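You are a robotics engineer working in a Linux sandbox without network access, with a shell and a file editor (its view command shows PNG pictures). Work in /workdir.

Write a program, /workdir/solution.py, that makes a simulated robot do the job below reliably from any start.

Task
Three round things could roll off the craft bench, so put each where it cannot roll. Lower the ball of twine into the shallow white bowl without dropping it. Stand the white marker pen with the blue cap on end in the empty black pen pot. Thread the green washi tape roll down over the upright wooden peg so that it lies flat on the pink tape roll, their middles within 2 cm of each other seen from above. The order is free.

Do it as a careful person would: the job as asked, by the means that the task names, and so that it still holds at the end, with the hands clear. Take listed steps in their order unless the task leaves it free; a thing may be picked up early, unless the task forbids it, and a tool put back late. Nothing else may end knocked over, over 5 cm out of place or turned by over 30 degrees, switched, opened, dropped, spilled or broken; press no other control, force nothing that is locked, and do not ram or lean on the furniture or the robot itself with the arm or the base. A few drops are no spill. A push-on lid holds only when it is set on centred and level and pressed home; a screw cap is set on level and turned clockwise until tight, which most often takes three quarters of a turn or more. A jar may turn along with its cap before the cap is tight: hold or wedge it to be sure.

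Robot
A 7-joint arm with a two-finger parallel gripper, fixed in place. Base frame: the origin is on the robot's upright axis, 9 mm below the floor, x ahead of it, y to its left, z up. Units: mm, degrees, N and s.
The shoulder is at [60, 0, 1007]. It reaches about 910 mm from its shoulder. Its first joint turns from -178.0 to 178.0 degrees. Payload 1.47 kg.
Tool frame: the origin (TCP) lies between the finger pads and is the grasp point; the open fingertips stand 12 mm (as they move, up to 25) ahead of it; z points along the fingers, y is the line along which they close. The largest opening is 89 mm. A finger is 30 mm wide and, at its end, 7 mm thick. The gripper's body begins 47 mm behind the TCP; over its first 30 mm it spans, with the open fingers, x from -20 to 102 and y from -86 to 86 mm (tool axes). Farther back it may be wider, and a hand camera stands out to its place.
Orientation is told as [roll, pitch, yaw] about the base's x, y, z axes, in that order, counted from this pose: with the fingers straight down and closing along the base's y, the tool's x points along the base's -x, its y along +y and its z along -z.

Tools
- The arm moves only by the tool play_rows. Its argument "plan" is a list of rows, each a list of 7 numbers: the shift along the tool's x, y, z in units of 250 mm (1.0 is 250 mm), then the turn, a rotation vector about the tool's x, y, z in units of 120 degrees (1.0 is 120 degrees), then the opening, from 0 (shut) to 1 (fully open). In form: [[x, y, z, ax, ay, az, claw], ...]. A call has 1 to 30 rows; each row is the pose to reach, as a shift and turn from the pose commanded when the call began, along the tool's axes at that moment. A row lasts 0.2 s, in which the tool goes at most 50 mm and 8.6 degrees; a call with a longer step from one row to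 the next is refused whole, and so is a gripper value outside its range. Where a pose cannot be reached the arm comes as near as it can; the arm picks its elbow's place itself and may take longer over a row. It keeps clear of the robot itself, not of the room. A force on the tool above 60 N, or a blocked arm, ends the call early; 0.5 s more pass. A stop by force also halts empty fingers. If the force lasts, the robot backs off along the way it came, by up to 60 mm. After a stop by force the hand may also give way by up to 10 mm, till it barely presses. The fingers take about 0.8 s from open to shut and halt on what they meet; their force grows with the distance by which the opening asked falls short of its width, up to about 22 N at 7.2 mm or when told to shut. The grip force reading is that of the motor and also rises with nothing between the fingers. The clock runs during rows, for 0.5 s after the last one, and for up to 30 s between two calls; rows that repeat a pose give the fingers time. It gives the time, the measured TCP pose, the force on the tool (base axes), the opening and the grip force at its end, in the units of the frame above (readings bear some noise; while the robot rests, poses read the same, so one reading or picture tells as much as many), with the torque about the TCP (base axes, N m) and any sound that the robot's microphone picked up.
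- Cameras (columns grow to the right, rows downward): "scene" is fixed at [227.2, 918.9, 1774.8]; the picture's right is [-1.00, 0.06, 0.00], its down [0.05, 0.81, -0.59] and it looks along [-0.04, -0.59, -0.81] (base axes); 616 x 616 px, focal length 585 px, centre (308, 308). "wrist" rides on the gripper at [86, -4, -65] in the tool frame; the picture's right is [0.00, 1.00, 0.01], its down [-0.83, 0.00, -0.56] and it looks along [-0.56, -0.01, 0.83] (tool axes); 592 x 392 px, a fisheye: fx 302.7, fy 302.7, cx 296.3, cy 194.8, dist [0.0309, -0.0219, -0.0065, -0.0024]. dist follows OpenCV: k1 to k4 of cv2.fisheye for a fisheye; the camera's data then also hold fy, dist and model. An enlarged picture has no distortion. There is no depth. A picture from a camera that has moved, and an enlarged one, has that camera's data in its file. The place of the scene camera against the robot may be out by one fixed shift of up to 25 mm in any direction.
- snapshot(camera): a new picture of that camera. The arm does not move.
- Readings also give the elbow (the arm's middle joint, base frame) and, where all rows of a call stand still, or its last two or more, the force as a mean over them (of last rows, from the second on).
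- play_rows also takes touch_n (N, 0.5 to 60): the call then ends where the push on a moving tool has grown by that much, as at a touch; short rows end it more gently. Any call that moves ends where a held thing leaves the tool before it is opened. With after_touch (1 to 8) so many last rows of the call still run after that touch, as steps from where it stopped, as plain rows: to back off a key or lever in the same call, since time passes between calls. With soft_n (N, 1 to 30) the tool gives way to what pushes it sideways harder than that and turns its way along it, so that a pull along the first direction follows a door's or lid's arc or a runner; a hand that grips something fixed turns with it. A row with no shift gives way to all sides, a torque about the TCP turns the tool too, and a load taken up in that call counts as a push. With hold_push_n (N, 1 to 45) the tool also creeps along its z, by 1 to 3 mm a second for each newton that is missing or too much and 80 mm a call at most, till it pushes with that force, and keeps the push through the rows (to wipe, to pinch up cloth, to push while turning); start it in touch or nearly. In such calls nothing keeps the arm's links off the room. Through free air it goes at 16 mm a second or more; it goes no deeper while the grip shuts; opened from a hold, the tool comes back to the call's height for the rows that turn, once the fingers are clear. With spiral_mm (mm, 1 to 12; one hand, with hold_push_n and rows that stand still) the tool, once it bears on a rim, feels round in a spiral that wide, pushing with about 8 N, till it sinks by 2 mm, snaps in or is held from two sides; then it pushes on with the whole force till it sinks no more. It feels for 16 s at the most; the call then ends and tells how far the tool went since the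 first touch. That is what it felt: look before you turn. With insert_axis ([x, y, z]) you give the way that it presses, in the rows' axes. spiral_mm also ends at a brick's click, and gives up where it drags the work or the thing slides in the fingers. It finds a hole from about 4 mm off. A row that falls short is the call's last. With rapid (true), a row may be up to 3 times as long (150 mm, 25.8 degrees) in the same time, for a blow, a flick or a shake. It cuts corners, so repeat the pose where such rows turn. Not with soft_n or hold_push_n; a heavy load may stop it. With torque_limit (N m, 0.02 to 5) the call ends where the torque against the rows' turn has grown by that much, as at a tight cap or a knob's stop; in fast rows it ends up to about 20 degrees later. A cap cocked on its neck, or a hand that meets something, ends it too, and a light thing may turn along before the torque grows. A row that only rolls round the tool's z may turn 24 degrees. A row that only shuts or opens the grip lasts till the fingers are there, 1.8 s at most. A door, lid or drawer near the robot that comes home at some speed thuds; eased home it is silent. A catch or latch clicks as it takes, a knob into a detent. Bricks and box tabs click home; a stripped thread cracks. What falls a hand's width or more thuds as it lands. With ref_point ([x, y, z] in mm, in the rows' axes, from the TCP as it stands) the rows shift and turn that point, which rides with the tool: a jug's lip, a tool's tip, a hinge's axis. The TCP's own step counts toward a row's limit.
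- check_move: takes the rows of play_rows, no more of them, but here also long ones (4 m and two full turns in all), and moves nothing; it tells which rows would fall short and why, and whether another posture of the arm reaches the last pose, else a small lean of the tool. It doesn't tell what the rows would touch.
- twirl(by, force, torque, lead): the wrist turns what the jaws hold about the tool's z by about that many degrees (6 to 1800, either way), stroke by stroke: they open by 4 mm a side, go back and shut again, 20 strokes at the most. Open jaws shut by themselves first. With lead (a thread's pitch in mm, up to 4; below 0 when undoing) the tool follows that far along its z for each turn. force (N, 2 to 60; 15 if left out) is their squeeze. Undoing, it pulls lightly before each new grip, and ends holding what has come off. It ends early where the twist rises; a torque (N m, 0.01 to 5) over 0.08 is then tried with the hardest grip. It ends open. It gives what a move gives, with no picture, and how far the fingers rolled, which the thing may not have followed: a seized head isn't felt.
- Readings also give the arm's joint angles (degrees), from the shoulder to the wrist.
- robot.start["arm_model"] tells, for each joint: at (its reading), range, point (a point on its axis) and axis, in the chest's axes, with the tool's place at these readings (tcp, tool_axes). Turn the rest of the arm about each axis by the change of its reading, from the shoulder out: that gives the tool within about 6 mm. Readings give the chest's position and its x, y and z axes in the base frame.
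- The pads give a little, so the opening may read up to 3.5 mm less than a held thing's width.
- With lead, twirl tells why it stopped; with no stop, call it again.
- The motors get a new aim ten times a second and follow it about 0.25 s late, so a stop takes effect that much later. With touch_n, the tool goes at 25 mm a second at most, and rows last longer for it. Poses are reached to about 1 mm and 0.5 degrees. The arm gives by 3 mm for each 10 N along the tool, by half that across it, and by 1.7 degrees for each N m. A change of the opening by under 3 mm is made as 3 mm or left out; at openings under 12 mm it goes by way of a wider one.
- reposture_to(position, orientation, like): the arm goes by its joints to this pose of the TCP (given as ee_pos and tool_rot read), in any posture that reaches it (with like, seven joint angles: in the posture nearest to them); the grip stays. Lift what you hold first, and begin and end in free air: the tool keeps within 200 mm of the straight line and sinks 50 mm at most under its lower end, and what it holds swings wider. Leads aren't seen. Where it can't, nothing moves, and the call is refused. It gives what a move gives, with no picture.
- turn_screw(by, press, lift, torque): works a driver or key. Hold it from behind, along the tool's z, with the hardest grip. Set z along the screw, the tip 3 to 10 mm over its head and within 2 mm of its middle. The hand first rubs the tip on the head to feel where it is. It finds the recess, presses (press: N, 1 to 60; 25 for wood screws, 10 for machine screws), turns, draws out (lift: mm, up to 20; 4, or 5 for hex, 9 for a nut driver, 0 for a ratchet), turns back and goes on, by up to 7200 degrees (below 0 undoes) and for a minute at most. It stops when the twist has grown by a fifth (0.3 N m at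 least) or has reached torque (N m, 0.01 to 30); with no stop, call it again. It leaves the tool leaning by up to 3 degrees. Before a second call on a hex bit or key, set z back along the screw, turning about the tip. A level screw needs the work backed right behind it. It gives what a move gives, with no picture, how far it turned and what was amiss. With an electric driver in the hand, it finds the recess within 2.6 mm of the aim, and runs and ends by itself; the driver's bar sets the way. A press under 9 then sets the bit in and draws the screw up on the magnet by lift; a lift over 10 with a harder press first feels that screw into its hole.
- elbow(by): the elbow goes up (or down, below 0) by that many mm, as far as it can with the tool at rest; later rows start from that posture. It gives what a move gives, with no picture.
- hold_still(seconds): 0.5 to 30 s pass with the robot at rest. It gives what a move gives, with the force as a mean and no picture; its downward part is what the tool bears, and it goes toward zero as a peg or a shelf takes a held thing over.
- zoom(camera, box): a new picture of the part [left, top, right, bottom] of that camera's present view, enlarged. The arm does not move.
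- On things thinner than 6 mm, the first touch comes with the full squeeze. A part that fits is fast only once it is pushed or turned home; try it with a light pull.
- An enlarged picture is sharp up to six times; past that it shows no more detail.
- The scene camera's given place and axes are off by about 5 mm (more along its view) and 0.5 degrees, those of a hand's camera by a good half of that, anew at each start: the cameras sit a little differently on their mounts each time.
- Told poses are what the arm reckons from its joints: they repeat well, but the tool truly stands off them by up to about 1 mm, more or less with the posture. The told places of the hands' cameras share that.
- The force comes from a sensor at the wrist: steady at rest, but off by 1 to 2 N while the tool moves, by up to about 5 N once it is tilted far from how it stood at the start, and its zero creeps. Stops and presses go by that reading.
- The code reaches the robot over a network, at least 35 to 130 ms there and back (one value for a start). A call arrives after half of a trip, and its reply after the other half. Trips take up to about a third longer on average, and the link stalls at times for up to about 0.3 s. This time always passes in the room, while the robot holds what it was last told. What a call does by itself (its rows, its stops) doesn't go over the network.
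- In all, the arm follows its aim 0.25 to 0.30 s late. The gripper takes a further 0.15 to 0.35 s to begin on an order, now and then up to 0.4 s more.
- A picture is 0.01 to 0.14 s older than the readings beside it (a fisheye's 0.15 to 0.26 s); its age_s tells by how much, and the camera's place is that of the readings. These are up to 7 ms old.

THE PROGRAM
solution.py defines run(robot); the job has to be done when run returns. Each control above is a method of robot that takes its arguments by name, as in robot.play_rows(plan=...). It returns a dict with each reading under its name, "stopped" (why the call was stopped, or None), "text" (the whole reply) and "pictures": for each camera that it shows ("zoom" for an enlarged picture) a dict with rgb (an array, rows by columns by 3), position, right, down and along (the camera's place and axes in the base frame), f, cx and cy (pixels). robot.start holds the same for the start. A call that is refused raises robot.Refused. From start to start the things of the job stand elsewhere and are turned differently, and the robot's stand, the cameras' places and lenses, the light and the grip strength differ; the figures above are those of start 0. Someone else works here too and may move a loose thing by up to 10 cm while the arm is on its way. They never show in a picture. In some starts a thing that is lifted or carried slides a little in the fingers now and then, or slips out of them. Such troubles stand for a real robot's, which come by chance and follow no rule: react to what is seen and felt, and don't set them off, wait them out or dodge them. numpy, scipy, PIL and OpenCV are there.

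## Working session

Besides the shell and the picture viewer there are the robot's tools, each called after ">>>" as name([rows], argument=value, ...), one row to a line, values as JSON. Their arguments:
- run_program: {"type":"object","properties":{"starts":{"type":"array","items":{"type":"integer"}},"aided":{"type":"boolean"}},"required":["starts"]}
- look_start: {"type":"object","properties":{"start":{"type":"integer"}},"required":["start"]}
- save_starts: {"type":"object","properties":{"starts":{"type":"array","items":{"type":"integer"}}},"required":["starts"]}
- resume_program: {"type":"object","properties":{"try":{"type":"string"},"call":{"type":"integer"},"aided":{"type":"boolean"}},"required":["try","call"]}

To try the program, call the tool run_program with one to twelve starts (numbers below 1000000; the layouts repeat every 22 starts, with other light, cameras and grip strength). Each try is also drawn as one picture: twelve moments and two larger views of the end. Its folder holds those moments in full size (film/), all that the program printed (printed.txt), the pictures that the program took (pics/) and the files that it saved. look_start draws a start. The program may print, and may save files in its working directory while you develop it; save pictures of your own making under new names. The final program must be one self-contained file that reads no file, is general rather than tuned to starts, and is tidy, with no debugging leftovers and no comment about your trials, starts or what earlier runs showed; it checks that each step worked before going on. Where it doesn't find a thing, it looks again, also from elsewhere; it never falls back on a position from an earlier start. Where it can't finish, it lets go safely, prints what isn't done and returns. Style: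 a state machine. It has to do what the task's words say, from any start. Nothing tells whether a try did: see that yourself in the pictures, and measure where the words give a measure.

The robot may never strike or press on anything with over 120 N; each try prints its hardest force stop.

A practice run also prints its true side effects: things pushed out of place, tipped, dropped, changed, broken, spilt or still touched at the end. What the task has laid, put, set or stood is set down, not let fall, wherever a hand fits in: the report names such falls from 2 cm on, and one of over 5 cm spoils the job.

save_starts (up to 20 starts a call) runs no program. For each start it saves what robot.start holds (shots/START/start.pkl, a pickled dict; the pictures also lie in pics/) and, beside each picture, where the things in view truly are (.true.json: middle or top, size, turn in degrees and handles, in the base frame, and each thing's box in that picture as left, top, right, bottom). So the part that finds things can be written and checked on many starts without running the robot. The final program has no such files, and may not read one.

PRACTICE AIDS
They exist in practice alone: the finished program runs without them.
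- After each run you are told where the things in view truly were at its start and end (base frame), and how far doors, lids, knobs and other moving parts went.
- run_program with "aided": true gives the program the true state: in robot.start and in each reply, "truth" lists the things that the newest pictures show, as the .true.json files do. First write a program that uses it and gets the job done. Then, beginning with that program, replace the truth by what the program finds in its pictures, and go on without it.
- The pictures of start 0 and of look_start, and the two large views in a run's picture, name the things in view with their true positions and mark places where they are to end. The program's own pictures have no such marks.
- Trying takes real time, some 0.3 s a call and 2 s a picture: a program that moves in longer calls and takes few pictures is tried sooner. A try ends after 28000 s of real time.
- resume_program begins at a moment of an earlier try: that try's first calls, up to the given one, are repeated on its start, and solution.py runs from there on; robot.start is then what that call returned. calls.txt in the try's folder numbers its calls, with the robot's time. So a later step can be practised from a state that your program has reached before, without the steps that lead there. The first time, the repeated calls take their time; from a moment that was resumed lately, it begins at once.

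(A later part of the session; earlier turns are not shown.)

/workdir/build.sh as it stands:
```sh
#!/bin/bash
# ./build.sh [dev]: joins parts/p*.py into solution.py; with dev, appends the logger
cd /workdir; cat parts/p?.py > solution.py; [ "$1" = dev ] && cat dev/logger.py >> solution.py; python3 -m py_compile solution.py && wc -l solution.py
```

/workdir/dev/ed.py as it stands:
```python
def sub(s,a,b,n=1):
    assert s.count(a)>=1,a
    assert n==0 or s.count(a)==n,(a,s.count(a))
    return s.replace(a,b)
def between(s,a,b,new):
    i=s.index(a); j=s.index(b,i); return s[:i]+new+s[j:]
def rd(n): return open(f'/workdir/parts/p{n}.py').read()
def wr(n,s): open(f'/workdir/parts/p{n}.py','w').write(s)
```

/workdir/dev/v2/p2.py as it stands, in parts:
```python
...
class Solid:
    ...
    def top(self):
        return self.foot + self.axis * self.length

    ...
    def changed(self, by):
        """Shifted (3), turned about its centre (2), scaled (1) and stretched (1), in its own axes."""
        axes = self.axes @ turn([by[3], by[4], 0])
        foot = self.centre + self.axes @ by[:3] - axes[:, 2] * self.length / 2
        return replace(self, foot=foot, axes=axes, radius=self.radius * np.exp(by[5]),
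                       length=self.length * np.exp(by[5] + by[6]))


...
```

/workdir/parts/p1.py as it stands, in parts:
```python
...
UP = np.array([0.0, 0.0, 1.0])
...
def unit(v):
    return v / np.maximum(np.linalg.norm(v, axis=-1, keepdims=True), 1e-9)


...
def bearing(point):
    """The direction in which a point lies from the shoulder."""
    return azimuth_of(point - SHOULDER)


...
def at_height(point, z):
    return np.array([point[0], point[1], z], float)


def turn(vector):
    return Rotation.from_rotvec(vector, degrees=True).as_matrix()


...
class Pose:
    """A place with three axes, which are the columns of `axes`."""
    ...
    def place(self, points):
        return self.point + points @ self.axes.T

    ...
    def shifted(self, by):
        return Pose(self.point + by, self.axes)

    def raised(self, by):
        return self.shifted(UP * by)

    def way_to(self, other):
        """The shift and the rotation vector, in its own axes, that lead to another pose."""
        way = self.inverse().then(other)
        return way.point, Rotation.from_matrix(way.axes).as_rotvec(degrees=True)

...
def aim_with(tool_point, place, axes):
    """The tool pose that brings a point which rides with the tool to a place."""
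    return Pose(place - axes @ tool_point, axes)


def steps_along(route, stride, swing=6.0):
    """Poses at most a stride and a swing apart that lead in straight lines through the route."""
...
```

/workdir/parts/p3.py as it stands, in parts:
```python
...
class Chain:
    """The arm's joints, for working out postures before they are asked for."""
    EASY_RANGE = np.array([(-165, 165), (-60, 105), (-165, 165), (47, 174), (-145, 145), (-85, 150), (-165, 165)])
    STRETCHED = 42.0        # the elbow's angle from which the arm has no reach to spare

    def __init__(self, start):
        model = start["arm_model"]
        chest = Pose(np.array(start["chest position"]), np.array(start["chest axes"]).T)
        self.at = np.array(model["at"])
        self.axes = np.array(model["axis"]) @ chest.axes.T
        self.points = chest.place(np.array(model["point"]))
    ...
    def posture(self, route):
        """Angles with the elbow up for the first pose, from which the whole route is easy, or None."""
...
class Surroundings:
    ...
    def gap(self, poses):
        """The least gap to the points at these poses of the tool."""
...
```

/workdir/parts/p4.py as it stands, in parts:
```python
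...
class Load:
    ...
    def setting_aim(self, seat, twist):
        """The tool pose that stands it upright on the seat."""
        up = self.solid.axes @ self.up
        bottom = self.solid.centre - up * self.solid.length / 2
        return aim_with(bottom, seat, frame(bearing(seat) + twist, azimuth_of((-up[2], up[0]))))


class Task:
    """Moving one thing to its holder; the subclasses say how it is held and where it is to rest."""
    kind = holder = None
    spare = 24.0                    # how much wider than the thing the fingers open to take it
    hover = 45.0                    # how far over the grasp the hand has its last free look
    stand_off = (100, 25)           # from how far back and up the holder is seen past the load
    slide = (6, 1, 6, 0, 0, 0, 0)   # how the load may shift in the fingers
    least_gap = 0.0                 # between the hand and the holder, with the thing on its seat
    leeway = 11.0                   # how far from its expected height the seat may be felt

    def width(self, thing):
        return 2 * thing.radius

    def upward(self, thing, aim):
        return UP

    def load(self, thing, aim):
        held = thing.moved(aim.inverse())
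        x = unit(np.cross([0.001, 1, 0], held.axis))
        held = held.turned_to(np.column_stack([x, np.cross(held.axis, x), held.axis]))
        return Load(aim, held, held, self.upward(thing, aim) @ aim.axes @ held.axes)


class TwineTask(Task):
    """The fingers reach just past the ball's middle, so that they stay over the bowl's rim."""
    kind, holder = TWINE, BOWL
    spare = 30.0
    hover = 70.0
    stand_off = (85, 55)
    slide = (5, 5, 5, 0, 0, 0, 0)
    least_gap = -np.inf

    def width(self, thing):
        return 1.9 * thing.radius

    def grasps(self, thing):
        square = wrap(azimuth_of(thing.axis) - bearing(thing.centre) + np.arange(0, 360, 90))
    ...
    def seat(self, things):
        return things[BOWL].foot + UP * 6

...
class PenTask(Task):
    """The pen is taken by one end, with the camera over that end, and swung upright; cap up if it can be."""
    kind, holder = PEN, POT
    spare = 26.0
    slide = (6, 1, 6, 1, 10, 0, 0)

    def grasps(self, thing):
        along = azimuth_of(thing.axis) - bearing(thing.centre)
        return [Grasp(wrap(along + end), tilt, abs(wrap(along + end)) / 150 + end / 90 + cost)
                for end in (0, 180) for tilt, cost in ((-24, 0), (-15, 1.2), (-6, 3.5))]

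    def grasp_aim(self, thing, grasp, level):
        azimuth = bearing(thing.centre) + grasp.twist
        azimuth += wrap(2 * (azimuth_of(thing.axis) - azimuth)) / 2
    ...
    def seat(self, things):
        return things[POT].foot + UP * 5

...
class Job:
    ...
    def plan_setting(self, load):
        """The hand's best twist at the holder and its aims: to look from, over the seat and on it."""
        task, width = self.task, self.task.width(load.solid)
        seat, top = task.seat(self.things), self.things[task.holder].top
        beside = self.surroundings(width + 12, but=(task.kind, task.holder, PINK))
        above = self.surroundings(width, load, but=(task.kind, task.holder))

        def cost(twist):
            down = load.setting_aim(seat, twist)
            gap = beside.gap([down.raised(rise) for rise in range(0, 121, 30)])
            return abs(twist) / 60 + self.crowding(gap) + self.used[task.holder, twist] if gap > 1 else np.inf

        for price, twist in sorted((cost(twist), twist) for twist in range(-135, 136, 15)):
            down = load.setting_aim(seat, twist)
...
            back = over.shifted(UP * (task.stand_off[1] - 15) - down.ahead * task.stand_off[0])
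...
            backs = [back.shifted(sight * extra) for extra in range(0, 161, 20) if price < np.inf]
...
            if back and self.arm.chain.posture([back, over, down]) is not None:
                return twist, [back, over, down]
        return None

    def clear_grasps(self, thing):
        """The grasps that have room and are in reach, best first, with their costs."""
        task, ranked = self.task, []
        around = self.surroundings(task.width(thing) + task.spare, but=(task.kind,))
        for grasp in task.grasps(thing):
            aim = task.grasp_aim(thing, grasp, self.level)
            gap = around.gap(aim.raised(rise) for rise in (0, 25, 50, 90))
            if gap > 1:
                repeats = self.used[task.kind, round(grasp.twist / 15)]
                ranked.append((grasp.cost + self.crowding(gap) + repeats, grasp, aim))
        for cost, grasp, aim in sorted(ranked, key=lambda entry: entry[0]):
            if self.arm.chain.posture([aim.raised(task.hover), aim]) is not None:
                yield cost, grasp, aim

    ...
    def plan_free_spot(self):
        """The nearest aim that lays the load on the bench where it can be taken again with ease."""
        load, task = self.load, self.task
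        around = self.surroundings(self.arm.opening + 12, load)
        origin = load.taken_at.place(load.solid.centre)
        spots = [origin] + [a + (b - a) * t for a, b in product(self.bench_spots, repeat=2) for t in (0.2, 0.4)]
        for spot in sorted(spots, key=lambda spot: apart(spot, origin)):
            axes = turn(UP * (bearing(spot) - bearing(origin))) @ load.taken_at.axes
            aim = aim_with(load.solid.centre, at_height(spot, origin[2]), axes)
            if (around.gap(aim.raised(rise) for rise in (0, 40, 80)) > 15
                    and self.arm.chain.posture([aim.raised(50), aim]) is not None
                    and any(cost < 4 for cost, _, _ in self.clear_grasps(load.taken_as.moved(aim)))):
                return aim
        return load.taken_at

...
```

>>> run_program(starts=[6,13,14,8,17,5,16,20,21,4,7], aided=true)

```text
start 6: the program crashed; ended at 1 s after 1 calls; force stops 0; side effects: none; picture: runs/016_start6/film.png
truly, at the start (base frame, mm): ball of twine middle [476.0, 325.0, 865.0], turned -36.0 degrees; bead dish middle [525.0, 204.0, 849.0], turned 164.0 degrees; marker pen middle [236.0, 555.0, 841.0], turned -17.0 degrees; pen pot middle [57.0, 743.0, 884.0], turned -91.0 degrees; washi tape roll middle [408.0, 510.0, 839.0], turned -160.0 degrees; washi tape roll middle [324.0, 607.0, 851.0], turned -2.0 degrees; tape peg stand middle [321.0, 612.0, 892.0], turned -27.0 degrees
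truly, at the end (base frame, mm): ball of twine middle [476.0, 325.0, 865.0], turned -36.0 degrees; bead dish middle [525.0, 204.0, 849.0], turned 164.0 degrees; marker pen middle [236.0, 555.0, 841.0], turned -17.0 degrees; pen pot middle [57.0, 743.0, 884.0], turned -91.0 degrees; washi tape roll middle [408.0, 510.0, 839.0], turned -160.0 degrees; washi tape roll middle [324.0, 607.0, 851.0], turned -2.0 degrees; tape peg stand middle [321.0, 612.0, 892.0], turned -27.0 degrees
Traceback (most recent call last):
  File "solution.py", line 1504, in run
    try: j.run()
         ~~~~~^^
  File "solution.py", line 1057, in run
    state = getattr(self, state.name.lower())()
  File "solution.py", line 1471, in f
    _log('==',name,self.task.kind.name if self.task else ''); return g(self,*a,**k)
                                                                     ~^^^^^^^^^^^^^
  File "solution.py", line 1274, in survey
    views = self.sweep(first, 490 + 30 * self.surveys)
  File "solution.py", line 1104, in sweep
    self.travel(self.eye.aim_from(azimuth, out, self.survey_height))
    ~~~~~~~~~~~^^^^^^^^^^^^^^^^^^^^^^^^^^^^^^^^^^^^^^^^^^^^^^^^^^^^^
  File "solution.py", line 1079, in travel
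    posture = arm.chain.posture([goal, *onward])
  File "solution.py", line 653, in posture
    twist = wrap(first.azimuth - bearing(first.point))
                 ^^^^^^^^^^^^^
AttributeError: 'Pose' object has no attribute 'azimuth'

During handling of the above exception, another exception occurred:

Traceback (most recent call last):
  File "solution.py", line 1507, in run
    ims=_IM+[_IM[0]*0]*(-len(_IM)%7)
             ~~~^^^
IndexError: list index out of range

start 13: the program crashed; ended at 1 s after 1 calls; force stops 0; side effects: none; picture: runs/016_start13/film.png
truly, at the start (base frame, mm): ball of twine middle [566.0, 234.0, 758.0], turned 147.0 degrees; bead dish middle [685.0, 155.0, 743.0], turned 64.0 degrees; marker pen middle [424.0, 392.0, 736.0], turned -4.0 degrees; pen pot middle [289.0, 581.0, 776.0], turned 10.0 degrees; washi tape roll middle [430.0, 628.0, 734.0], turned 101.0 degrees; washi tape roll middle [437.0, 544.0, 746.0], turned -28.0 degrees
truly, at the end (base frame, mm): ball of twine middle [566.0, 234.0, 758.0], turned 147.0 degrees; bead dish middle [685.0, 155.0, 743.0], turned 64.0 degrees; marker pen middle [424.0, 392.0, 736.0], turned -4.0 degrees; pen pot middle [289.0, 581.0, 776.0], turned 10.0 degrees; washi tape roll middle [430.0, 628.0, 734.0], turned 101.0 degrees; washi tape roll middle [437.0, 544.0, 746.0], turned -28.0 degrees
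Traceback (most recent call last):
  File "solution.py", line 1504, in run
    try: j.run()
         ~~~~~^^
  File "solution.py", line 1057, in run
    state = getattr(self, state.name.lower())()
  File "solution.py", line 1471, in f
    _log('==',name,self.task.kind.name if self.task else ''); return g(self,*a,**k)
                                                                     ~^^^^^^^^^^^^^
  File "solution.py", line 1274, in survey
    views = self.sweep(first, 490 + 30 * self.surveys)
  File "solution.py", line 1104, in sweep
    self.travel(self.eye.aim_from(azimuth, out, self.survey_height))
    ~~~~~~~~~~~^^^^^^^^^^^^^^^^^^^^^^^^^^^^^^^^^^^^^^^^^^^^^^^^^^^^^
  File "solution.py", line 1079, in travel
    posture = arm.chain.posture([goal, *onward])
  File "solution.py", line 653, in posture
    twist = wrap(first.azimuth - bearing(first.point))
                 ^^^^^^^^^^^^^
AttributeError: 'Pose' object has no attribute 'azimuth'

During handling of the above exception, another exception occurred:

Traceback (most recent call last):
  File "solution.py", line 1507, in run
    ims=_IM+[_IM[0]*0]*(-len(_IM)%7)
             ~~~^^^
IndexError: list index out of range

start 14: the program crashed; ended at 1 s after 1 calls; force stops 0; side effects: none; picture: runs/016_start14/film.png
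truly, at the start (base frame, mm): ball of twine middle [654.0, 165.0, 789.0], turned 115.0 degrees; bead dish middle [749.0, 68.0, 774.0], turned -49.0 degrees; marker pen middle [326.0, 356.0, 766.0], turned -38.0 degrees; pen pot middle [206.0, 518.0, 803.0], turned 46.0 degrees; washi tape roll middle [452.0, 313.0, 765.0], turned -78.0 degrees; washi tape roll middle [341.0, 525.0, 777.0], turned -177.0 degrees; tape peg stand middle [346.0, 525.0, 821.0], turned -55.0 degrees
truly, at the end (base frame, mm): ball of twine middle [654.0, 165.0, 789.0], turned 115.0 degrees; bead dish middle [749.0, 68.0, 774.0], turned -49.0 degrees; marker pen middle [326.0, 356.0, 766.0], turned -38.0 degrees; pen pot middle [206.0, 518.0, 803.0], turned 46.0 degrees; washi tape roll middle [452.0, 313.0, 765.0], turned -78.0 degrees; washi tape roll middle [341.0, 525.0, 777.0], turned -177.0 degrees; tape peg stand middle [346.0, 525.0, 821.0], turned -55.0 degrees
Traceback (most recent call last):
  File "solution.py", line 1504, in run
    try: j.run()
         ~~~~~^^
  File "solution.py", line 1057, in run
    state = getattr(self, state.name.lower())()
  File "solution.py", line 1471, in f
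    _log('==',name,self.task.kind.name if self.task else ''); return g(self,*a,**k)
                                                                     ~^^^^^^^^^^^^^
  File "solution.py", line 1274, in survey
    views = self.sweep(first, 490 + 30 * self.surveys)
  File "solution.py", line 1104, in sweep
    self.travel(self.eye.aim_from(azimuth, out, self.survey_height))
    ~~~~~~~~~~~^^^^^^^^^^^^^^^^^^^^^^^^^^^^^^^^^^^^^^^^^^^^^^^^^^^^^
  File "solution.py", line 1079, in travel
    posture = arm.chain.posture([goal, *onward])
  File "solution.py", line 653, in posture
    twist = wrap(first.azimuth - bearing(first.point))
                 ^^^^^^^^^^^^^
AttributeError: 'Pose' object has no attribute 'azimuth'

During handling of the above exception, another exception occurred:

Traceback (most recent call last):
  File "solution.py", line 1507, in run
    ims=_IM+[_IM[0]*0]*(-len(_IM)%7)
             ~~~^^^
IndexError: list index out of range

start 8: the program crashed; ended at 1 s after 1 calls; force stops 0; side effects: none; picture: runs/016_start8/film.png
truly, at the start (base frame, mm): ball of twine middle [415.0, 342.0, 881.0], turned 69.0 degrees; bead dish middle [489.0, 113.0, 864.0], turned -118.0 degrees; marker pen middle [330.0, 297.0, 854.0], turned -44.0 degrees; pen pot middle [230.0, 414.0, 897.0], turned 50.0 degrees; washi tape roll middle [498.0, 372.0, 853.0], turned 34.0 degrees; washi tape roll middle [308.0, 557.0, 867.0], turned 176.0 degrees
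truly, at the end (base frame, mm): ball of twine middle [415.0, 342.0, 881.0], turned 69.0 degrees; bead dish middle [489.0, 113.0, 864.0], turned -118.0 degrees; marker pen middle [330.0, 297.0, 854.0], turned -44.0 degrees; pen pot middle [230.0, 414.0, 897.0], turned 50.0 degrees; washi tape roll middle [498.0, 372.0, 853.0], turned 34.0 degrees; washi tape roll middle [308.0, 557.0, 867.0], turned 176.0 degrees
Traceback (most recent call last):
  File "solution.py", line 1504, in run
    try: j.run()
         ~~~~~^^
  File "solution.py", line 1057, in run
    state = getattr(self, state.name.lower())()
  File "solution.py", line 1471, in f
    _log('==',name,self.task.kind.name if self.task else ''); return g(self,*a,**k)
                                                                     ~^^^^^^^^^^^^^
  File "solution.py", line 1274, in survey
    views = self.sweep(first, 490 + 30 * self.surveys)
  File "solution.py", line 1104, in sweep
    self.travel(self.eye.aim_from(azimuth, out, self.survey_height))
    ~~~~~~~~~~~^^^^^^^^^^^^^^^^^^^^^^^^^^^^^^^^^^^^^^^^^^^^^^^^^^^^^
  File "solution.py", line 1079, in travel
    posture = arm.chain.posture([goal, *onward])
  File "solution.py", line 653, in posture
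    twist = wrap(first.azimuth - bearing(first.point))
                 ^^^^^^^^^^^^^
AttributeError: 'Pose' object has no attribute 'azimuth'

During handling of the above exception, another exception occurred:

Traceback (most recent call last):
  File "solution.py", line 1507, in run
    ims=_IM+[_IM[0]*0]*(-len(_IM)%7)
             ~~~^^^
IndexError: list index out of range

start 17: the program crashed; ended at 1 s after 1 calls; force stops 0; side effects: none; picture: runs/016_start17/film.png
truly, at the start (base frame, mm): ball of twine middle [384.0, 380.0, 874.0], turned -40.0 degrees; bead dish middle [797.0, 72.0, 856.0], turned 86.0 degrees; marker pen middle [207.0, 520.0, 845.0], turned -168.0 degrees; pen pot middle [24.0, 730.0, 886.0], turned -20.0 degrees; washi tape roll middle [534.0, 337.0, 844.0], turned 44.0 degrees; washi tape roll middle [328.0, 627.0, 857.0], turned 154.0 degrees
truly, at the end (base frame, mm): ball of twine middle [384.0, 380.0, 874.0], turned -40.0 degrees; bead dish middle [797.0, 72.0, 856.0], turned 86.0 degrees; marker pen middle [207.0, 520.0, 845.0], turned -168.0 degrees; pen pot middle [24.0, 730.0, 886.0], turned -20.0 degrees; washi tape roll middle [534.0, 337.0, 844.0], turned 44.0 degrees; washi tape roll middle [328.0, 627.0, 857.0], turned 154.0 degrees
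Traceback (most recent call last):
  File "solution.py", line 1504, in run
    try: j.run()
         ~~~~~^^
  File "solution.py", line 1057, in run
    state = getattr(self, state.name.lower())()
  File "solution.py", line 1471, in f
    _log('==',name,self.task.kind.name if self.task else ''); return g(self,*a,**k)
                                                                     ~^^^^^^^^^^^^^
  File "solution.py", line 1274, in survey
    views = self.sweep(first, 490 + 30 * self.surveys)
  File "solution.py", line 1104, in sweep
    self.travel(self.eye.aim_from(azimuth, out, self.survey_height))
    ~~~~~~~~~~~^^^^^^^^^^^^^^^^^^^^^^^^^^^^^^^^^^^^^^^^^^^^^^^^^^^^^
  File "solution.py", line 1079, in travel
    posture = arm.chain.posture([goal, *onward])
  File "solution.py", line 653, in posture
    twist = wrap(first.azimuth - bearing(first.point))
                 ^^^^^^^^^^^^^
AttributeError: 'Pose' object has no attribute 'azimuth'

During handling of the above exception, another exception occurred:

Traceback (most recent call last):
  File "solution.py", line 1507, in run
    ims=_IM+[_IM[0]*0]*(-len(_IM)%7)
             ~~~^^^
IndexError: list index out of range

start 5: the program crashed; ended at 2 s after 1 calls; force stops 0; side effects: none; picture: runs/016_start5/film.png
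truly, at the start (base frame, mm): ball of twine middle [476.0, 245.0, 750.0], turned 38.0 degrees; bead dish middle [620.0, 129.0, 736.0], turned -144.0 degrees; marker pen middle [333.0, 367.0, 729.0], turned 2.0 degrees; pen pot middle [8.0, 688.0, 767.0], turned 151.0 degrees; washi tape roll middle [473.0, 367.0, 727.0], turned -51.0 degrees; washi tape roll middle [313.0, 561.0, 738.0], turned -51.0 degrees
truly, at the end (base frame, mm): ball of twine middle [476.0, 245.0, 750.0], turned 38.0 degrees; bead dish middle [620.0, 129.0, 736.0], turned -144.0 degrees; marker pen middle [333.0, 367.0, 729.0], turned 2.0 degrees; pen pot middle [8.0, 688.0, 767.0], turned 151.0 degrees; washi tape roll middle [473.0, 367.0, 727.0], turned -51.0 degrees; washi tape roll middle [313.0, 561.0, 738.0], turned -51.0 degrees
Traceback (most recent call last):
  File "solution.py", line 1504, in run
    try: j.run()
         ~~~~~^^
  File "solution.py", line 1057, in run
    state = getattr(self, state.name.lower())()
  File "solution.py", line 1471, in f
    _log('==',name,self.task.kind.name if self.task else ''); return g(self,*a,**k)
                                                                     ~^^^^^^^^^^^^^
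  File "solution.py", line 1274, in survey
    views = self.sweep(first, 490 + 30 * self.surveys)
  File "solution.py", line 1104, in sweep
    self.travel(self.eye.aim_from(azimuth, out, self.survey_height))
    ~~~~~~~~~~~^^^^^^^^^^^^^^^^^^^^^^^^^^^^^^^^^^^^^^^^^^^^^^^^^^^^^
  File "solution.py", line 1079, in travel
    posture = arm.chain.posture([goal, *onward])
  File "solution.py", line 653, in posture
    twist = wrap(first.azimuth - bearing(first.point))
                 ^^^^^^^^^^^^^
AttributeError: 'Pose' object has no attribute 'azimuth'

During handling of the above exception, another exception occurred:

Traceback (most recent call last):
  File "solution.py", line 1507, in run
    ims=_IM+[_IM[0]*0]*(-len(_IM)%7)
             ~~~^^^
IndexError: list index out of range

start 16: the program crashed; ended at 1 s after 1 calls; force stops 0; side effects: none; picture: runs/016_start16/film.png
truly, at the start (base frame, mm): ball of twine middle [473.0, 483.0, 746.0], turned 64.0 degrees; bead dish middle [632.0, 146.0, 732.0], turned 102.0 degrees; marker pen middle [410.0, 356.0, 725.0], turned -172.0 degrees; pen pot middle [128.0, 581.0, 764.0], turned 128.0 degrees; washi tape roll middle [277.0, 503.0, 723.0], turned 21.0 degrees; washi tape roll middle [347.0, 568.0, 734.0], turned -138.0 degrees; red blending brush middle [697.0, 281.0, 752.0], turned -46.0 degrees; end of the washi roll middle [627.0, 418.0, 723.0], turned -41.0 degrees; washi tape roll middle [630.0, 442.0, 723.0], turned -41.0 degrees; blue blending brush middle [741.0, 401.0, 752.0], turned -27.0 degrees
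truly, at the end (base frame, mm): ball of twine middle [473.0, 483.0, 746.0], turned 64.0 degrees; bead dish middle [632.0, 146.0, 732.0], turned 102.0 degrees; marker pen middle [410.0, 356.0, 725.0], turned -172.0 degrees; pen pot middle [128.0, 581.0, 764.0], turned 128.0 degrees; washi tape roll middle [277.0, 503.0, 723.0], turned 21.0 degrees; washi tape roll middle [347.0, 568.0, 734.0], turned -138.0 degrees; red blending brush middle [697.0, 281.0, 752.0], turned -46.0 degrees; end of the washi roll middle [627.0, 418.0, 723.0], turned -41.0 degrees; washi tape roll middle [630.0, 442.0, 723.0], turned -41.0 degrees; blue blending brush middle [741.0, 401.0, 752.0], turned -27.0 degrees
Traceback (most recent call last):
  File "solution.py", line 1504, in run
    try: j.run()
         ~~~~~^^
  File "solution.py", line 1057, in run
    state = getattr(self, state.name.lower())()
  File "solution.py", line 1471, in f
    _log('==',name,self.task.kind.name if self.task else ''); return g(self,*a,**k)
                                                                     ~^^^^^^^^^^^^^
  File "solution.py", line 1274, in survey
    views = self.sweep(first, 490 + 30 * self.surveys)
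  File "solution.py", line 1104, in sweep
    self.travel(self.eye.aim_from(azimuth, out, self.survey_height))
    ~~~~~~~~~~~^^^^^^^^^^^^^^^^^^^^^^^^^^^^^^^^^^^^^^^^^^^^^^^^^^^^^
  File "solution.py", line 1079, in travel
    posture = arm.chain.posture([goal, *onward])
  File "solution.py", line 653, in posture
    twist = wrap(first.azimuth - bearing(first.point))
                 ^^^^^^^^^^^^^
AttributeError: 'Pose' object has no attribute 'azimuth'

During handling of the above exception, another exception occurred:

Traceback (most recent call last):
  File "solution.py", line 1507, in run
    ims=_IM+[_IM[0]*0]*(-len(_IM)%7)
             ~~~^^^
IndexError: list index out of range

start 20: the program crashed; ended at 1 s after 1 calls; force stops 0; side effects: none; picture: runs/016_start20/film.png
truly, at the start (base frame, mm): ball of twine middle [611.0, 140.0, 751.0], turned -30.0 degrees; bead dish middle [760.0, 26.0, 735.0], turned -76.0 degrees; marker pen middle [460.0, 371.0, 725.0], turned -102.0 degrees; pen pot middle [263.0, 659.0, 760.0], turned -57.0 degrees; washi tape roll middle [568.0, 413.0, 725.0], turned -71.0 degrees; washi tape roll middle [437.0, 537.0, 736.0], turned 30.0 degrees; tape peg stand middle [438.0, 532.0, 778.0], turned -54.0 degrees
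truly, at the end (base frame, mm): ball of twine middle [611.0, 140.0, 751.0], turned -30.0 degrees; bead dish middle [760.0, 26.0, 735.0], turned -76.0 degrees; marker pen middle [460.0, 371.0, 725.0], turned -102.0 degrees; pen pot middle [263.0, 659.0, 760.0], turned -57.0 degrees; washi tape roll middle [568.0, 413.0, 725.0], turned -71.0 degrees; washi tape roll middle [437.0, 537.0, 736.0], turned 30.0 degrees; tape peg stand middle [438.0, 532.0, 778.0], turned -54.0 degrees
Traceback (most recent call last):
  File "solution.py", line 1504, in run
    try: j.run()
         ~~~~~^^
  File "solution.py", line 1057, in run
    state = getattr(self, state.name.lower())()
  File "solution.py", line 1471, in f
    _log('==',name,self.task.kind.name if self.task else ''); return g(self,*a,**k)
                                                                     ~^^^^^^^^^^^^^
  File "solution.py", line 1274, in survey
    views = self.sweep(first, 490 + 30 * self.surveys)
  File "solution.py", line 1104, in sweep
    self.travel(self.eye.aim_from(azimuth, out, self.survey_height))
    ~~~~~~~~~~~^^^^^^^^^^^^^^^^^^^^^^^^^^^^^^^^^^^^^^^^^^^^^^^^^^^^^
  File "solution.py", line 1079, in travel
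    posture = arm.chain.posture([goal, *onward])
  File "solution.py", line 653, in posture
    twist = wrap(first.azimuth - bearing(first.point))
                 ^^^^^^^^^^^^^
AttributeError: 'Pose' object has no attribute 'azimuth'

During handling of the above exception, another exception occurred:

Traceback (most recent call last):
  File "solution.py", line 1507, in run
    ims=_IM+[_IM[0]*0]*(-len(_IM)%7)
             ~~~^^^
IndexError: list index out of range

start 21: the program crashed; ended at 1 s after 1 calls; force stops 0; side effects: none; picture: runs/016_start21/film.png
truly, at the start (base frame, mm): ball of twine middle [394.0, 349.0, 770.0], turned -159.0 degrees; bead dish middle [690.0, 98.0, 755.0], turned -168.0 degrees; marker pen middle [205.0, 449.0, 747.0], turned -144.0 degrees; pen pot middle [76.0, 542.0, 784.0], turned 66.0 degrees; washi tape roll middle [311.0, 394.0, 746.0], turned -32.0 degrees; washi tape roll middle [262.0, 591.0, 757.0], turned 153.0 degrees
truly, at the end (base frame, mm): ball of twine middle [394.0, 349.0, 770.0], turned -159.0 degrees; bead dish middle [690.0, 98.0, 755.0], turned -168.0 degrees; marker pen middle [205.0, 449.0, 747.0], turned -144.0 degrees; pen pot middle [76.0, 542.0, 784.0], turned 66.0 degrees; washi tape roll middle [311.0, 394.0, 746.0], turned -32.0 degrees; washi tape roll middle [262.0, 591.0, 757.0], turned 153.0 degrees
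Traceback (most recent call last):
  File "solution.py", line 1504, in run
    try: j.run()
         ~~~~~^^
  File "solution.py", line 1057, in run
    state = getattr(self, state.name.lower())()
  File "solution.py", line 1471, in f
    _log('==',name,self.task.kind.name if self.task else ''); return g(self,*a,**k)
                                                                     ~^^^^^^^^^^^^^
  File "solution.py", line 1274, in survey
    views = self.sweep(first, 490 + 30 * self.surveys)
  File "solution.py", line 1104, in sweep
    self.travel(self.eye.aim_from(azimuth, out, self.survey_height))
    ~~~~~~~~~~~^^^^^^^^^^^^^^^^^^^^^^^^^^^^^^^^^^^^^^^^^^^^^^^^^^^^^
  File "solution.py", line 1079, in travel
    posture = arm.chain.posture([goal, *onward])
  File "solution.py", line 653, in posture
    twist = wrap(first.azimuth - bearing(first.point))
                 ^^^^^^^^^^^^^
AttributeError: 'Pose' object has no attribute 'azimuth'

During handling of the above exception, another exception occurred:

Traceback (most recent call last):
  File "solution.py", line 1507, in run
    ims=_IM+[_IM[0]*0]*(-len(_IM)%7)
             ~~~^^^
IndexError: list index out of range

start 4: the program crashed; ended at 1 s after 1 calls; force stops 0; side effects: none; picture: runs/016_start4/film.png
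truly, at the start (base frame, mm): ball of twine middle [517.0, 424.0, 853.0], turned -147.0 degrees; bead dish middle [631.0, 279.0, 837.0], turned 111.0 degrees; marker pen middle [315.0, 398.0, 829.0], turned 37.0 degrees; pen pot middle [145.0, 614.0, 873.0], turned 89.0 degrees; washi tape roll middle [249.0, 471.0, 827.0], turned 74.0 degrees; washi tape roll middle [314.0, 575.0, 839.0], turned -113.0 degrees
truly, at the end (base frame, mm): ball of twine middle [517.0, 424.0, 853.0], turned -147.0 degrees; bead dish middle [631.0, 279.0, 837.0], turned 111.0 degrees; marker pen middle [315.0, 398.0, 829.0], turned 37.0 degrees; pen pot middle [145.0, 614.0, 873.0], turned 89.0 degrees; washi tape roll middle [249.0, 471.0, 827.0], turned 74.0 degrees; washi tape roll middle [314.0, 575.0, 839.0], turned -113.0 degrees
Traceback (most recent call last):
  File "solution.py", line 1504, in run
    try: j.run()
         ~~~~~^^
  File "solution.py", line 1057, in run
    state = getattr(self, state.name.lower())()
  File "solution.py", line 1471, in f
    _log('==',name,self.task.kind.name if self.task else ''); return g(self,*a,**k)
                                                                     ~^^^^^^^^^^^^^
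  File "solution.py", line 1274, in survey
    views = self.sweep(first, 490 + 30 * self.surveys)
  File "solution.py", line 1104, in sweep
    self.travel(self.eye.aim_from(azimuth, out, self.survey_height))
    ~~~~~~~~~~~^^^^^^^^^^^^^^^^^^^^^^^^^^^^^^^^^^^^^^^^^^^^^^^^^^^^^
  File "solution.py", line 1079, in travel
    posture = arm.chain.posture([goal, *onward])
  File "solution.py", line 653, in posture
    twist = wrap(first.azimuth - bearing(first.point))
                 ^^^^^^^^^^^^^
AttributeError: 'Pose' object has no attribute 'azimuth'

During handling of the above exception, another exception occurred:

Traceback (most recent call last):
  File "solution.py", line 1507, in run
    ims=_IM+[_IM[0]*0]*(-len(_IM)%7)
             ~~~^^^
IndexError: list index out of range

start 7: the program crashed; ended at 2 s after 1 calls; force stops 0; side effects: none; picture: runs/016_start7/film.png
truly, at the start (base frame, mm): ball of twine middle [446.0, 257.0, 769.0], turned -23.0 degrees; bead dish middle [684.0, 15.0, 755.0], turned 163.0 degrees; marker pen middle [372.0, 337.0, 748.0], turned -152.0 degrees; pen pot middle [146.0, 606.0, 787.0], turned 60.0 degrees; washi tape roll middle [300.0, 407.0, 746.0], turned -180.0 degrees; washi tape roll middle [392.0, 523.0, 757.0], turned -142.0 degrees
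truly, at the end (base frame, mm): ball of twine middle [446.0, 257.0, 769.0], turned -23.0 degrees; bead dish middle [684.0, 15.0, 755.0], turned 163.0 degrees; marker pen middle [372.0, 337.0, 748.0], turned -152.0 degrees; pen pot middle [146.0, 606.0, 787.0], turned 60.0 degrees; washi tape roll middle [300.0, 407.0, 746.0], turned -180.0 degrees; washi tape roll middle [392.0, 523.0, 757.0], turned -142.0 degrees
Traceback (most recent call last):
  File "solution.py", line 1504, in run
    try: j.run()
         ~~~~~^^
  File "solution.py", line 1057, in run
    state = getattr(self, state.name.lower())()
  File "solution.py", line 1471, in f
    _log('==',name,self.task.kind.name if self.task else ''); return g(self,*a,**k)
                                                                     ~^^^^^^^^^^^^^
  File "solution.py", line 1274, in survey
    views = self.sweep(first, 490 + 30 * self.surveys)
  File "solution.py", line 1104, in sweep
    self.travel(self.eye.aim_from(azimuth, out, self.survey_height))
    ~~~~~~~~~~~^^^^^^^^^^^^^^^^^^^^^^^^^^^^^^^^^^^^^^^^^^^^^^^^^^^^^
  File "solution.py", line 1079, in travel
    posture = arm.chain.posture([goal, *onward])
  File "solution.py", line 653, in posture
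    twist = wrap(first.azimuth - bearing(first.point))
                 ^^^^^^^^^^^^^
AttributeError: 'Pose' object has no attribute 'azimuth'

During handling of the above exception, another exception occurred:

Traceback (most recent call last):
  File "solution.py", line 1507, in run
    ims=_IM+[_IM[0]*0]*(-len(_IM)%7)
             ~~~^^^
IndexError: list index out of range
```

```bash
cd /workdir && sed -i 's/twist = wrap(first.azimuth - bearing(first.point))/twist = wrap(azimuth_of(first.ahead) - bearing(first.point))/' parts/p3.py && ./build.sh dev; grep -n "\.azimuth\|\.at_height\|Aim\b\|[a-z_]\.pose\b" solution.py | grep -v "arm.pose\|self.pose\|chain.pose"; rm -rf runs/016*
```

```text
1508 solution.py
```

>>> run_program(starts=[8], aided=true)

```text
start 8: the program ran to its end; ended at 327 s after 255 calls; force stops 0; side effects: none; picture: runs/017_start8/film.png
truly, at the start (base frame, mm): ball of twine middle [415.0, 342.0, 881.0], turned 69.0 degrees; bead dish middle [489.0, 113.0, 864.0], turned -118.0 degrees; marker pen middle [330.0, 297.0, 854.0], turned -44.0 degrees; pen pot middle [230.0, 414.0, 897.0], turned 50.0 degrees; washi tape roll middle [498.0, 372.0, 853.0], turned 34.0 degrees; washi tape roll middle [308.0, 557.0, 867.0], turned 176.0 degrees
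truly, at the end (base frame, mm): ball of twine middle [486.0, 113.0, 888.0], turned 40.0 degrees; bead dish middle [488.0, 113.0, 864.0], turned -118.0 degrees; marker pen middle [227.0, 414.0, 921.0], turned 102.0 degrees; pen pot middle [230.0, 414.0, 897.0], turned 50.0 degrees; washi tape roll middle [309.0, 553.0, 883.0], turned 104.0 degrees; washi tape roll middle [308.0, 557.0, 867.0], turned 176.0 degrees; blue blending brush middle [682.0, 266.0, 887.0], turned -76.0 degrees; red blending brush middle [745.0, 196.0, 887.0], turned 11.0 degrees; end of the washi roll middle [623.0, 367.0, 853.0], turned -44.0 degrees
truly, parts that move: blue ink pad lid turns from 0 (shut) to 178 (open) degrees: -0 at the start, -0 to -0 on the way, -0 at the end; red ink pad lid turns from 0 (shut) to 178 (open) degrees: -0 at the start, -0 to -0 on the way, -0 at the end
CARRY: reposture_to was refused: it found no way there; nothing moved
CARRY: the pen pot didn't show where it was
CARRY: reposture_to was refused: it found no way there; nothing moved
ball of twine: in its place
green tape roll: in its place
marker pen: in its place
```

```bash
cd /workdir && cat > dev/lg.sh <<'E'
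#!/bin/bash
# lg.sh run from to : compact log (from/to may be sed addresses)
sed -n "${2:-1},${3:-60}p" runs/$1/log.txt | sed -E 's/stopped in row ([0-9]+): the force on the tool changed[^[]*\./TOUCH\1/; s/  +/ /g; s/\[ /[/g; s/; another posture of the arm reaches the last pose/ AP/; s/ miss \[[^]]*\] F \[[^]]*\] op [0-9.]*//; s/reposture_to position=//; s/orientation=//' | grep -v "^[0-9]* zoom *$\|^[0-9]* hold" | cut -c1-${W:-150} | uniq -f1
E
n=$(grep -n "== carry green" runs/017_start8/log.txt | head -1 | cut -d: -f1); dev/lg.sh 017_start8 $n $((n+22)); echo; n=$(grep -n "== carry marker" runs/017_start8/log.txt | head -1 | cut -d: -f1); dev/lg.sh 017_start8 $n $((n+75)) | grep -v look_at_load
```

```text
== carry green tape roll
 route (0, 1, 0)
97 repo like1 t122 [490.1 362.4 913.3] q [39 6 1 133 18 6 -32] roll[493 363 893 14]tool[-9.4 -0. 18.3]
98 repo like8 t124 [434.9 397. 949.2] q [34 2 8 126 35 31 -64] roll[435 398 929 15]tool[-9.5 0. 17.9]
99 repo like9 t125 [345.9 453.5 1037.7] q [34 -1 9 118 53 55 -96] roll[344 460 1018 0]tool[-9.5 0.5 18.5]
 fit look_at_load green tape roll c[344. 459.6 1017.9] ax[0 0 100] r23.6 l16.0 s0.91 d [0.2 0.1 0.5] tool [-9.5 -0. 18.1]
 fit look_at_load green tape roll c[343.9 460. 1016.8] ax[0 0 100] r23.6 l16.0 s0.89 d [-0. 0.4 -0.7] tool [-9.9 0. 19.1]
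 fit look_again wooden peg c[308.8 553. 914.5] ax[0 0 100] r9.8 l139.9 s0.91 d [0.8 0.3 0. ] tool [-14.2 -0.2 161.7]
== set_down green tape roll
104 play 8 t129 [311.1 546.7 1026.5] F [-0.2 0.2 -0.1] op 46.0 q [41 7 15 111 52 44 -87] roll[309 553 1007 0]tool[-9.4 0.3 18.3]
 fit look_at_load green tape roll c[308.8 552.7 1007.3] ax[0 0 100] r23.6 l16.0 s0.89 d [0.2 0.1 0.6] tool [-9.4 -0. 18. ]
 fit look_at_load green tape roll c[308.7 553.1 1006.1] ax[0 0 100] r23.6 l16.0 s0.88 d [-0.1 0.4 -1. ] tool [-9.9 0. 19.1]
 share tan 1.00
 share pink 0.76
106 play 30 t136 [311.3 546.9 937.8] F [-0.1 0.1 0.5] op 46.0 q [40 14 17 115 60 36 -100] roll[309 553 918 0]tool[-9.7 0. 18.4]
107 play 11 t139 [311.2 546.9 908.3] F [-0.1 0.3 0.3] op 46.0 q [40 17 18 116 63 33 -104] roll[309 553 889 0]tool[-9.4 0.1 18.1]
108 play 17 t141 [311.2 547. 902. ] F [-0.2 0.3 1.3] op 46.0 q [40 18 18 116 64 33 -105] stopped in row 10: the force on the tool changed by as much a
109 play 4 t143 [311.2 547. 902. ] F [0. 0.5 0.4] op 56.8 q [40 18 18 116 64 33 -105] 

== carry marker pen
 route (90, 2, 40)
144 play 6 t187 [369.6 260.6 995.3] F [-0.1 0.3 -0.3] op 21.6 q [29 -10 2 124 15 71 70] pen[330 298 977 1]tool[-47.9 0.5 31.8]
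145 repo like1 t188 [331.7 387.7 1046.5] q [46 -16 1 129 28 48 47] pen[285 415 1026 28]tool[-48.1 0.4 32.1]
146 repo like3 t190 [271.4 460.2 1115.5] q [58 -23 4 135 44 25 24] pen[227 484 1087 54]tool[-47.8 0.1 32.6]
147 repo like0 t191 [218.9 473.2 1174.8] q [76 -29 1 140 54 2 2] pen[183 500 1138 74]tool[-47.9 0.6 32.7]
148 repo like4 t192 [183.8 449. 1183.6] q [88 -32 3 147 65 -18 -16] pen[160 479 1140 85]tool[-48.1 0.2 32.4]
149 repo like5 t194 [164.9 394.3 1168.3] q [102 -35 4 152 81 -40 -41] pen[158 422 1118 90]tool[-47.8 0.1 32.6]
150 REFUSED [157.2 317.2 1140.7] [-0. 75.2 -127.3] like=[123.4 -38.8 0. 157.4 94.4 -66.3 -64.9]
151 repo like5 t195 [160. 357.4 1155. ] q [108 -37 5 155 88 -50 -52] pen[163 380 1102 91]tool[-47.7 0.9 32.5]
152 REFUSED [157.2 317.2 1140.7] [-0. 75.2 -127.3] like=[123.4 -38.8 0. 157.4 94.4 -66.3 -64.9]
153 REFUSED [158.5 337.7 1147.9] [-24.5 74.6 -149.7] like=[115.9 -38.3 2.8 156.3 91.6 -58.5 -58.9]
!! CARRY: reposture_to was refused: it found no way there; nothing moved
== recover marker pen
154 play 4 t196 [160.2 357.6 1154.9] F [0.2 0.5 0.3] op 21.6 q [108 -37 5 155 88 -50 -52] 
== carry marker pen
 route (0, 2, 0)
155 repo like1 t198 [221.4 350.4 1256.2] q [93 -38 3 156 59 -53 -36] pen[237 386 1213 111]tool[-48.2 0.7 32.5]
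156 repo like3 t200 [234.5 334.1 1327. ] q [73 -39 5 158 28 -54 -15] pen[258 376 1296 127]tool[-47.1 0.8 32.4]
157 repo like1 t201 [218.7 328.6 1349.7] q [58 -40 3 159 -1 -58 1] pen[244 374 1324 134]tool[-47.8 0.6 32.8]
158 repo like1 t202 [211.2 342.3 1299. ] q [43 -39 1 161 -31 -60 18] pen[233 385 1267 126]tool[-47.7 0.9 32.4]
159 repo like1 t204 [214.3 336.8 1209. ] q [28 -37 0 163 -60 -63 35] pen[229 371 1165 110]tool[-47.9 0.6 32.1]
160 repo like1 t205 [214.4 294. 1100.7] q [13 -35 -1 164 -90 -65 53] pen[218 313 1046 90]tool[-48. 1.2 32.6]
 fit look_again pen pot c[230. 414.3 896.3] ax[0 0 100] r43.4 l104.9 s0.25 d [0.3 1.7 -0. ] tool [-166.4 -0.4 169.3]
 route (0, 2, 0)
164 repo like1 t208 [314.1 316.5 1145.5] q [21 -35 -1 157 -74 -42 44] pen[334 329 1093 92]tool[-47.9 1. 31.9]
165 repo like3 t209 [388.5 315.1 1196.8] q [24 -35 0 149 -62 -21 38] pen[415 319 1146 92]tool[-47.5 0.9 32.3]
166 repo like1 t211 [426.5 302.9 1229.4] q [34 -36 0 142 -44 3 27] pen[449 298 1177 87]tool[-47.4 0.9 32. ]
167 repo like1 t212 [428.2 302.5 1210.5] q [40 -33 1 134 -29 26 17] pen[437 290 1155 72]tool[-47.8 0.3 32.1]
168 repo like1 t213 [378.7 315.3 1176.9] q [49 -31 0 126 -15 49 9] pen[372 295 1123 53]tool[-47.9 1.2 32.6]
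169 repo like1 t214 [277.6 330.3 1152. ] q [58 -28 0 119 0 72 0] pen[258 300 1107 33]tool[-48. 0.3 32. ]
 route (0, 1, 0)
174 repo like2 t218 [134.4 388.9 1153.4] q [76 -28 1 119 1 71 0] pen[128 354 1108 33]tool[-47.7 0.5 32.3]
 locate pen pot pen pot c[229.6 412.3 896. ] ax[0 0 100] r43.5 l104.7 s1.00
!! CARRY: the pen pot didn't show where it was
== recover marker pen
177 play 4 t221 [135.3 388.2 1152.6] F [0.2 0.4 -0.4] op 21.6 q [76 -28 1 119 1 71 0] 
== carry marker pen
 route (0, 2, 0)
178 repo like0 t222 [53.7 469.2 1179.1] q [84 -27 1 124 17 47 -8] pen[43 451 1126 53]tool[-47.3 0.1 32.1]
179 repo like1 t224 [13.9 512.8 1214.4] q [92 -26 0 129 33 22 -15] pen[-5 512 1160 72]tool[-47.6 0.3 32.4]
180 repo like4 t225 [21.5 522.8 1226.8] q [101 -25 0 135 45 -2 -19] pen[-2 537 1176 85]tool[-47.8 0.1 32.4]
181 repo like4 t226 [57.1 507.7 1186.4] q [105 -21 2 140 61 -26 -25] pen[39 531 1137 89]tool[-47.4 0.5 32.6]
182 repo like5 t228 [103.6 444.2 1130.8] q [112 -17 4 145 80 -51 -35] pen[100 468 1078 88]tool[-47.8 0.5 32.9]
183 REFUSED [135.9 339.4 1097.9] [-0. 75. -142.4] like=[124.5 -13.2 0. 149.5 98.3 -77.1 -45. ]
184 REFUSED [122.9 395.9 1109.2] [-31.4 71. -162.5] like=[118.4 -15.2 2. 147.3 89.5 -64.2 -40.4]
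185 REFUSED [113.9 421.3 1118.9] [-40.9 68.6 -166.5] like=[115.3 -16.3 3.1 146.2 85.2 -57.7 -38.1]
!! CARRY: reposture_to was refused: it found no way there; nothing moved
== recover marker pen
186 play 4 t230 [103.6 444.3 1130.9] F [0.5 0.2 0.1] op 21.6 q [112 -17 4 145 80 -51 -35] 
== set_aside marker pen
 route (0, 2, 40)
187 repo like3 t231 [162.3 522.6 1128.2] q [89 -14 5 138 62 -21 -7] pen[136 549 1084 78]tool[-47.6 0.6 32.8]
188 repo like2 t233 [253.2 534.8 1103. ] q [70 -11 3 130 49 7 16] pen[213 559 1071 61]tool[-47.2 0.2 31.6]
189 repo like4 t234 [359.4 459.4 1018.8] q [54 -3 -2 123 32 35 44] pen[314 487 997 33]tool[-47.7 0.5 32. ]
190 repo like11 t236 [431.3 288. 948.5] q [42 3 -11 116 16 64 70] pen[394 328 930 1]tool[-48.1 0.3 31.9]
191 play 4 t238 [431.8 287.3 908. ] F [-0.1 0.3 -0.3] op 21.6 q [41 6 -10 120 18 58 68] pen[395 327 889 1]tool[-47.4 0.2 32.3]
192 play 20 t243 [432.7 288.2 872.9] F [-0.1 -0.1 0.4] op 21.6 q [41 9 -9 122 20 53 65] stopped in row 20: the force on the tool changed by as much as
193 play 4 t245 [432.7 288.3 872.9] F [-0.1 0.3 0.2] op 32.5 q [41 9 -9 122 20 53 65] 
194 play 7 t247 [432.4 287.8 932.9] F [0. 0.3 0.2] op 32.5 q [41 4 -10 117 17 62 69] 
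== choose marker pen
== find marker pen
 route (0, 1, 0)
195 repo like1 t250 [277.4 329. 1053.5] q [55 -30 1 136 0 57 0] 
```

```bash
cd /workdir && python3 - <<'E'
exec(open('dev/ed.py').read())
s=rd(1)
s=sub(s,'''    def way_to(self''','''    def swung(self, by):
        """Shifted, and turned as far as the arm swings about the shoulder with that shift."""
        return Pose(self.point + by, turn(UP * (bearing(self.point + by) - bearing(self.point))) @ self.axes)

    def way_to(self''')
wr(1,s)
s=rd(3)
s=sub(s,'[(-165, 165), (-60, 105), (-165, 165), (47, 174), (-145, 145), (-85, 150), (-165, 165)]','[(-165, 165), (-45, 105), (-165, 165), (47, 164), (-145, 145), (-50, 150), (-165, 165)]')
wr(3,s)
s=rd(4)
s=sub(s,'stand_off = (100, 25)           # from how far back and up the holder is seen past the load','stand_off = (100, 0, 10)        # from how far back, aside and up the holder is seen past the load')
s=sub(s,'stand_off = (85, 55)','stand_off = (85, 0, 40)')
s=sub(s,'''    spare = 26.0
''','''    spare = 26.0
    stand_off = (65, 80, 10)
''')
s=between(s,'''        for price, twist in sorted(''','''    def clear_grasps''','''        costs = {twist: cost(twist) for twist in range(-135, 136, 15)}
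        for twist, side in product(sorted((t for t in costs if costs[t] < np.inf), key=costs.get), (1, -1)):
            down = load.setting_aim(seat, twist)
            over = down.raised(top[2] - seat[2] + 15)
            back = over.swung(task.stand_off @ np.array([-down.ahead, side * down.axes[:, 1], UP]))
            sight = unit(back.place(self.eye.mount.point) - top)
            backs = (back.shifted(sight * extra) for extra in range(0, 161, 20))
            back = next((b for b in backs if above.gap(steps_along([over, b], 25)) > 15), None)
            if back and self.arm.chain.posture([back, over, down]) is not None:
                return twist, [back, over, down]
        return None

''')
s=sub(s,'''            axes = turn(UP * (bearing(spot) - bearing(origin))) @ load.taken_at.axes
            aim = aim_with(load.solid.centre, at_height(spot, origin[2]), axes)''','''            aim = load.taken_at.swung(at_height(spot - origin, 0))''')
wr(4,s)
E
./build.sh; ls runs | grep "^00[789]" | tr '\n' ' '; grep -h "locate" runs/007_start0/log.txt | head -7; tail -1 runs/007_start0/log.txt; ls runs/007_start0
```

```text
1441 solution.py
007_start0 007_start1 007_start2 007_start3 007_start4 007_start5 008_start10 008_start11 008_start12 008_start13 008_start6 008_start7 008_start8 008_start9 009_start14 009_start15 009_start16 009_start17 009_start18 009_start19 009_start20 009_start21     locate ball of twine ball of twine c[441.4 135.6 883.6] ax[  0   0 100] r40.3 l77.3 s0.95
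    locate white bowl white bowl c[579.7  26.  863.8] ax[  0   0 100] r54.6 l38.6 s0.94
    locate green tape roll green tape roll c[568.  249.5 852.8] ax[  0   0 100] r24.1 l16.4 s0.98
    locate wooden peg wooden peg c[349.3 540.1 906.9] ax[  0   0 100] r9.7 l123.7 s0.89
    locate marker pen marker pen c[321.  389.3 854.2] ax[24 97  0] r9.9 l148.7 s0.97
    locate pen pot pen pot c[141.  739.4 898.7] ax[  0   0 100] r44.7 l109.1 s1.00
    locate white bowl white bowl c[579.1  24.9 864.5] ax[  0   0 100] r54.3 l38.4 s0.99
level 844.9318194248074 bearings [ 0.9 24.9 48.9 72.9 96.9] real 156.67464923858643
calls.txt
film
film.png
fits.png
log.txt
pics
printed.txt
solution.py
```

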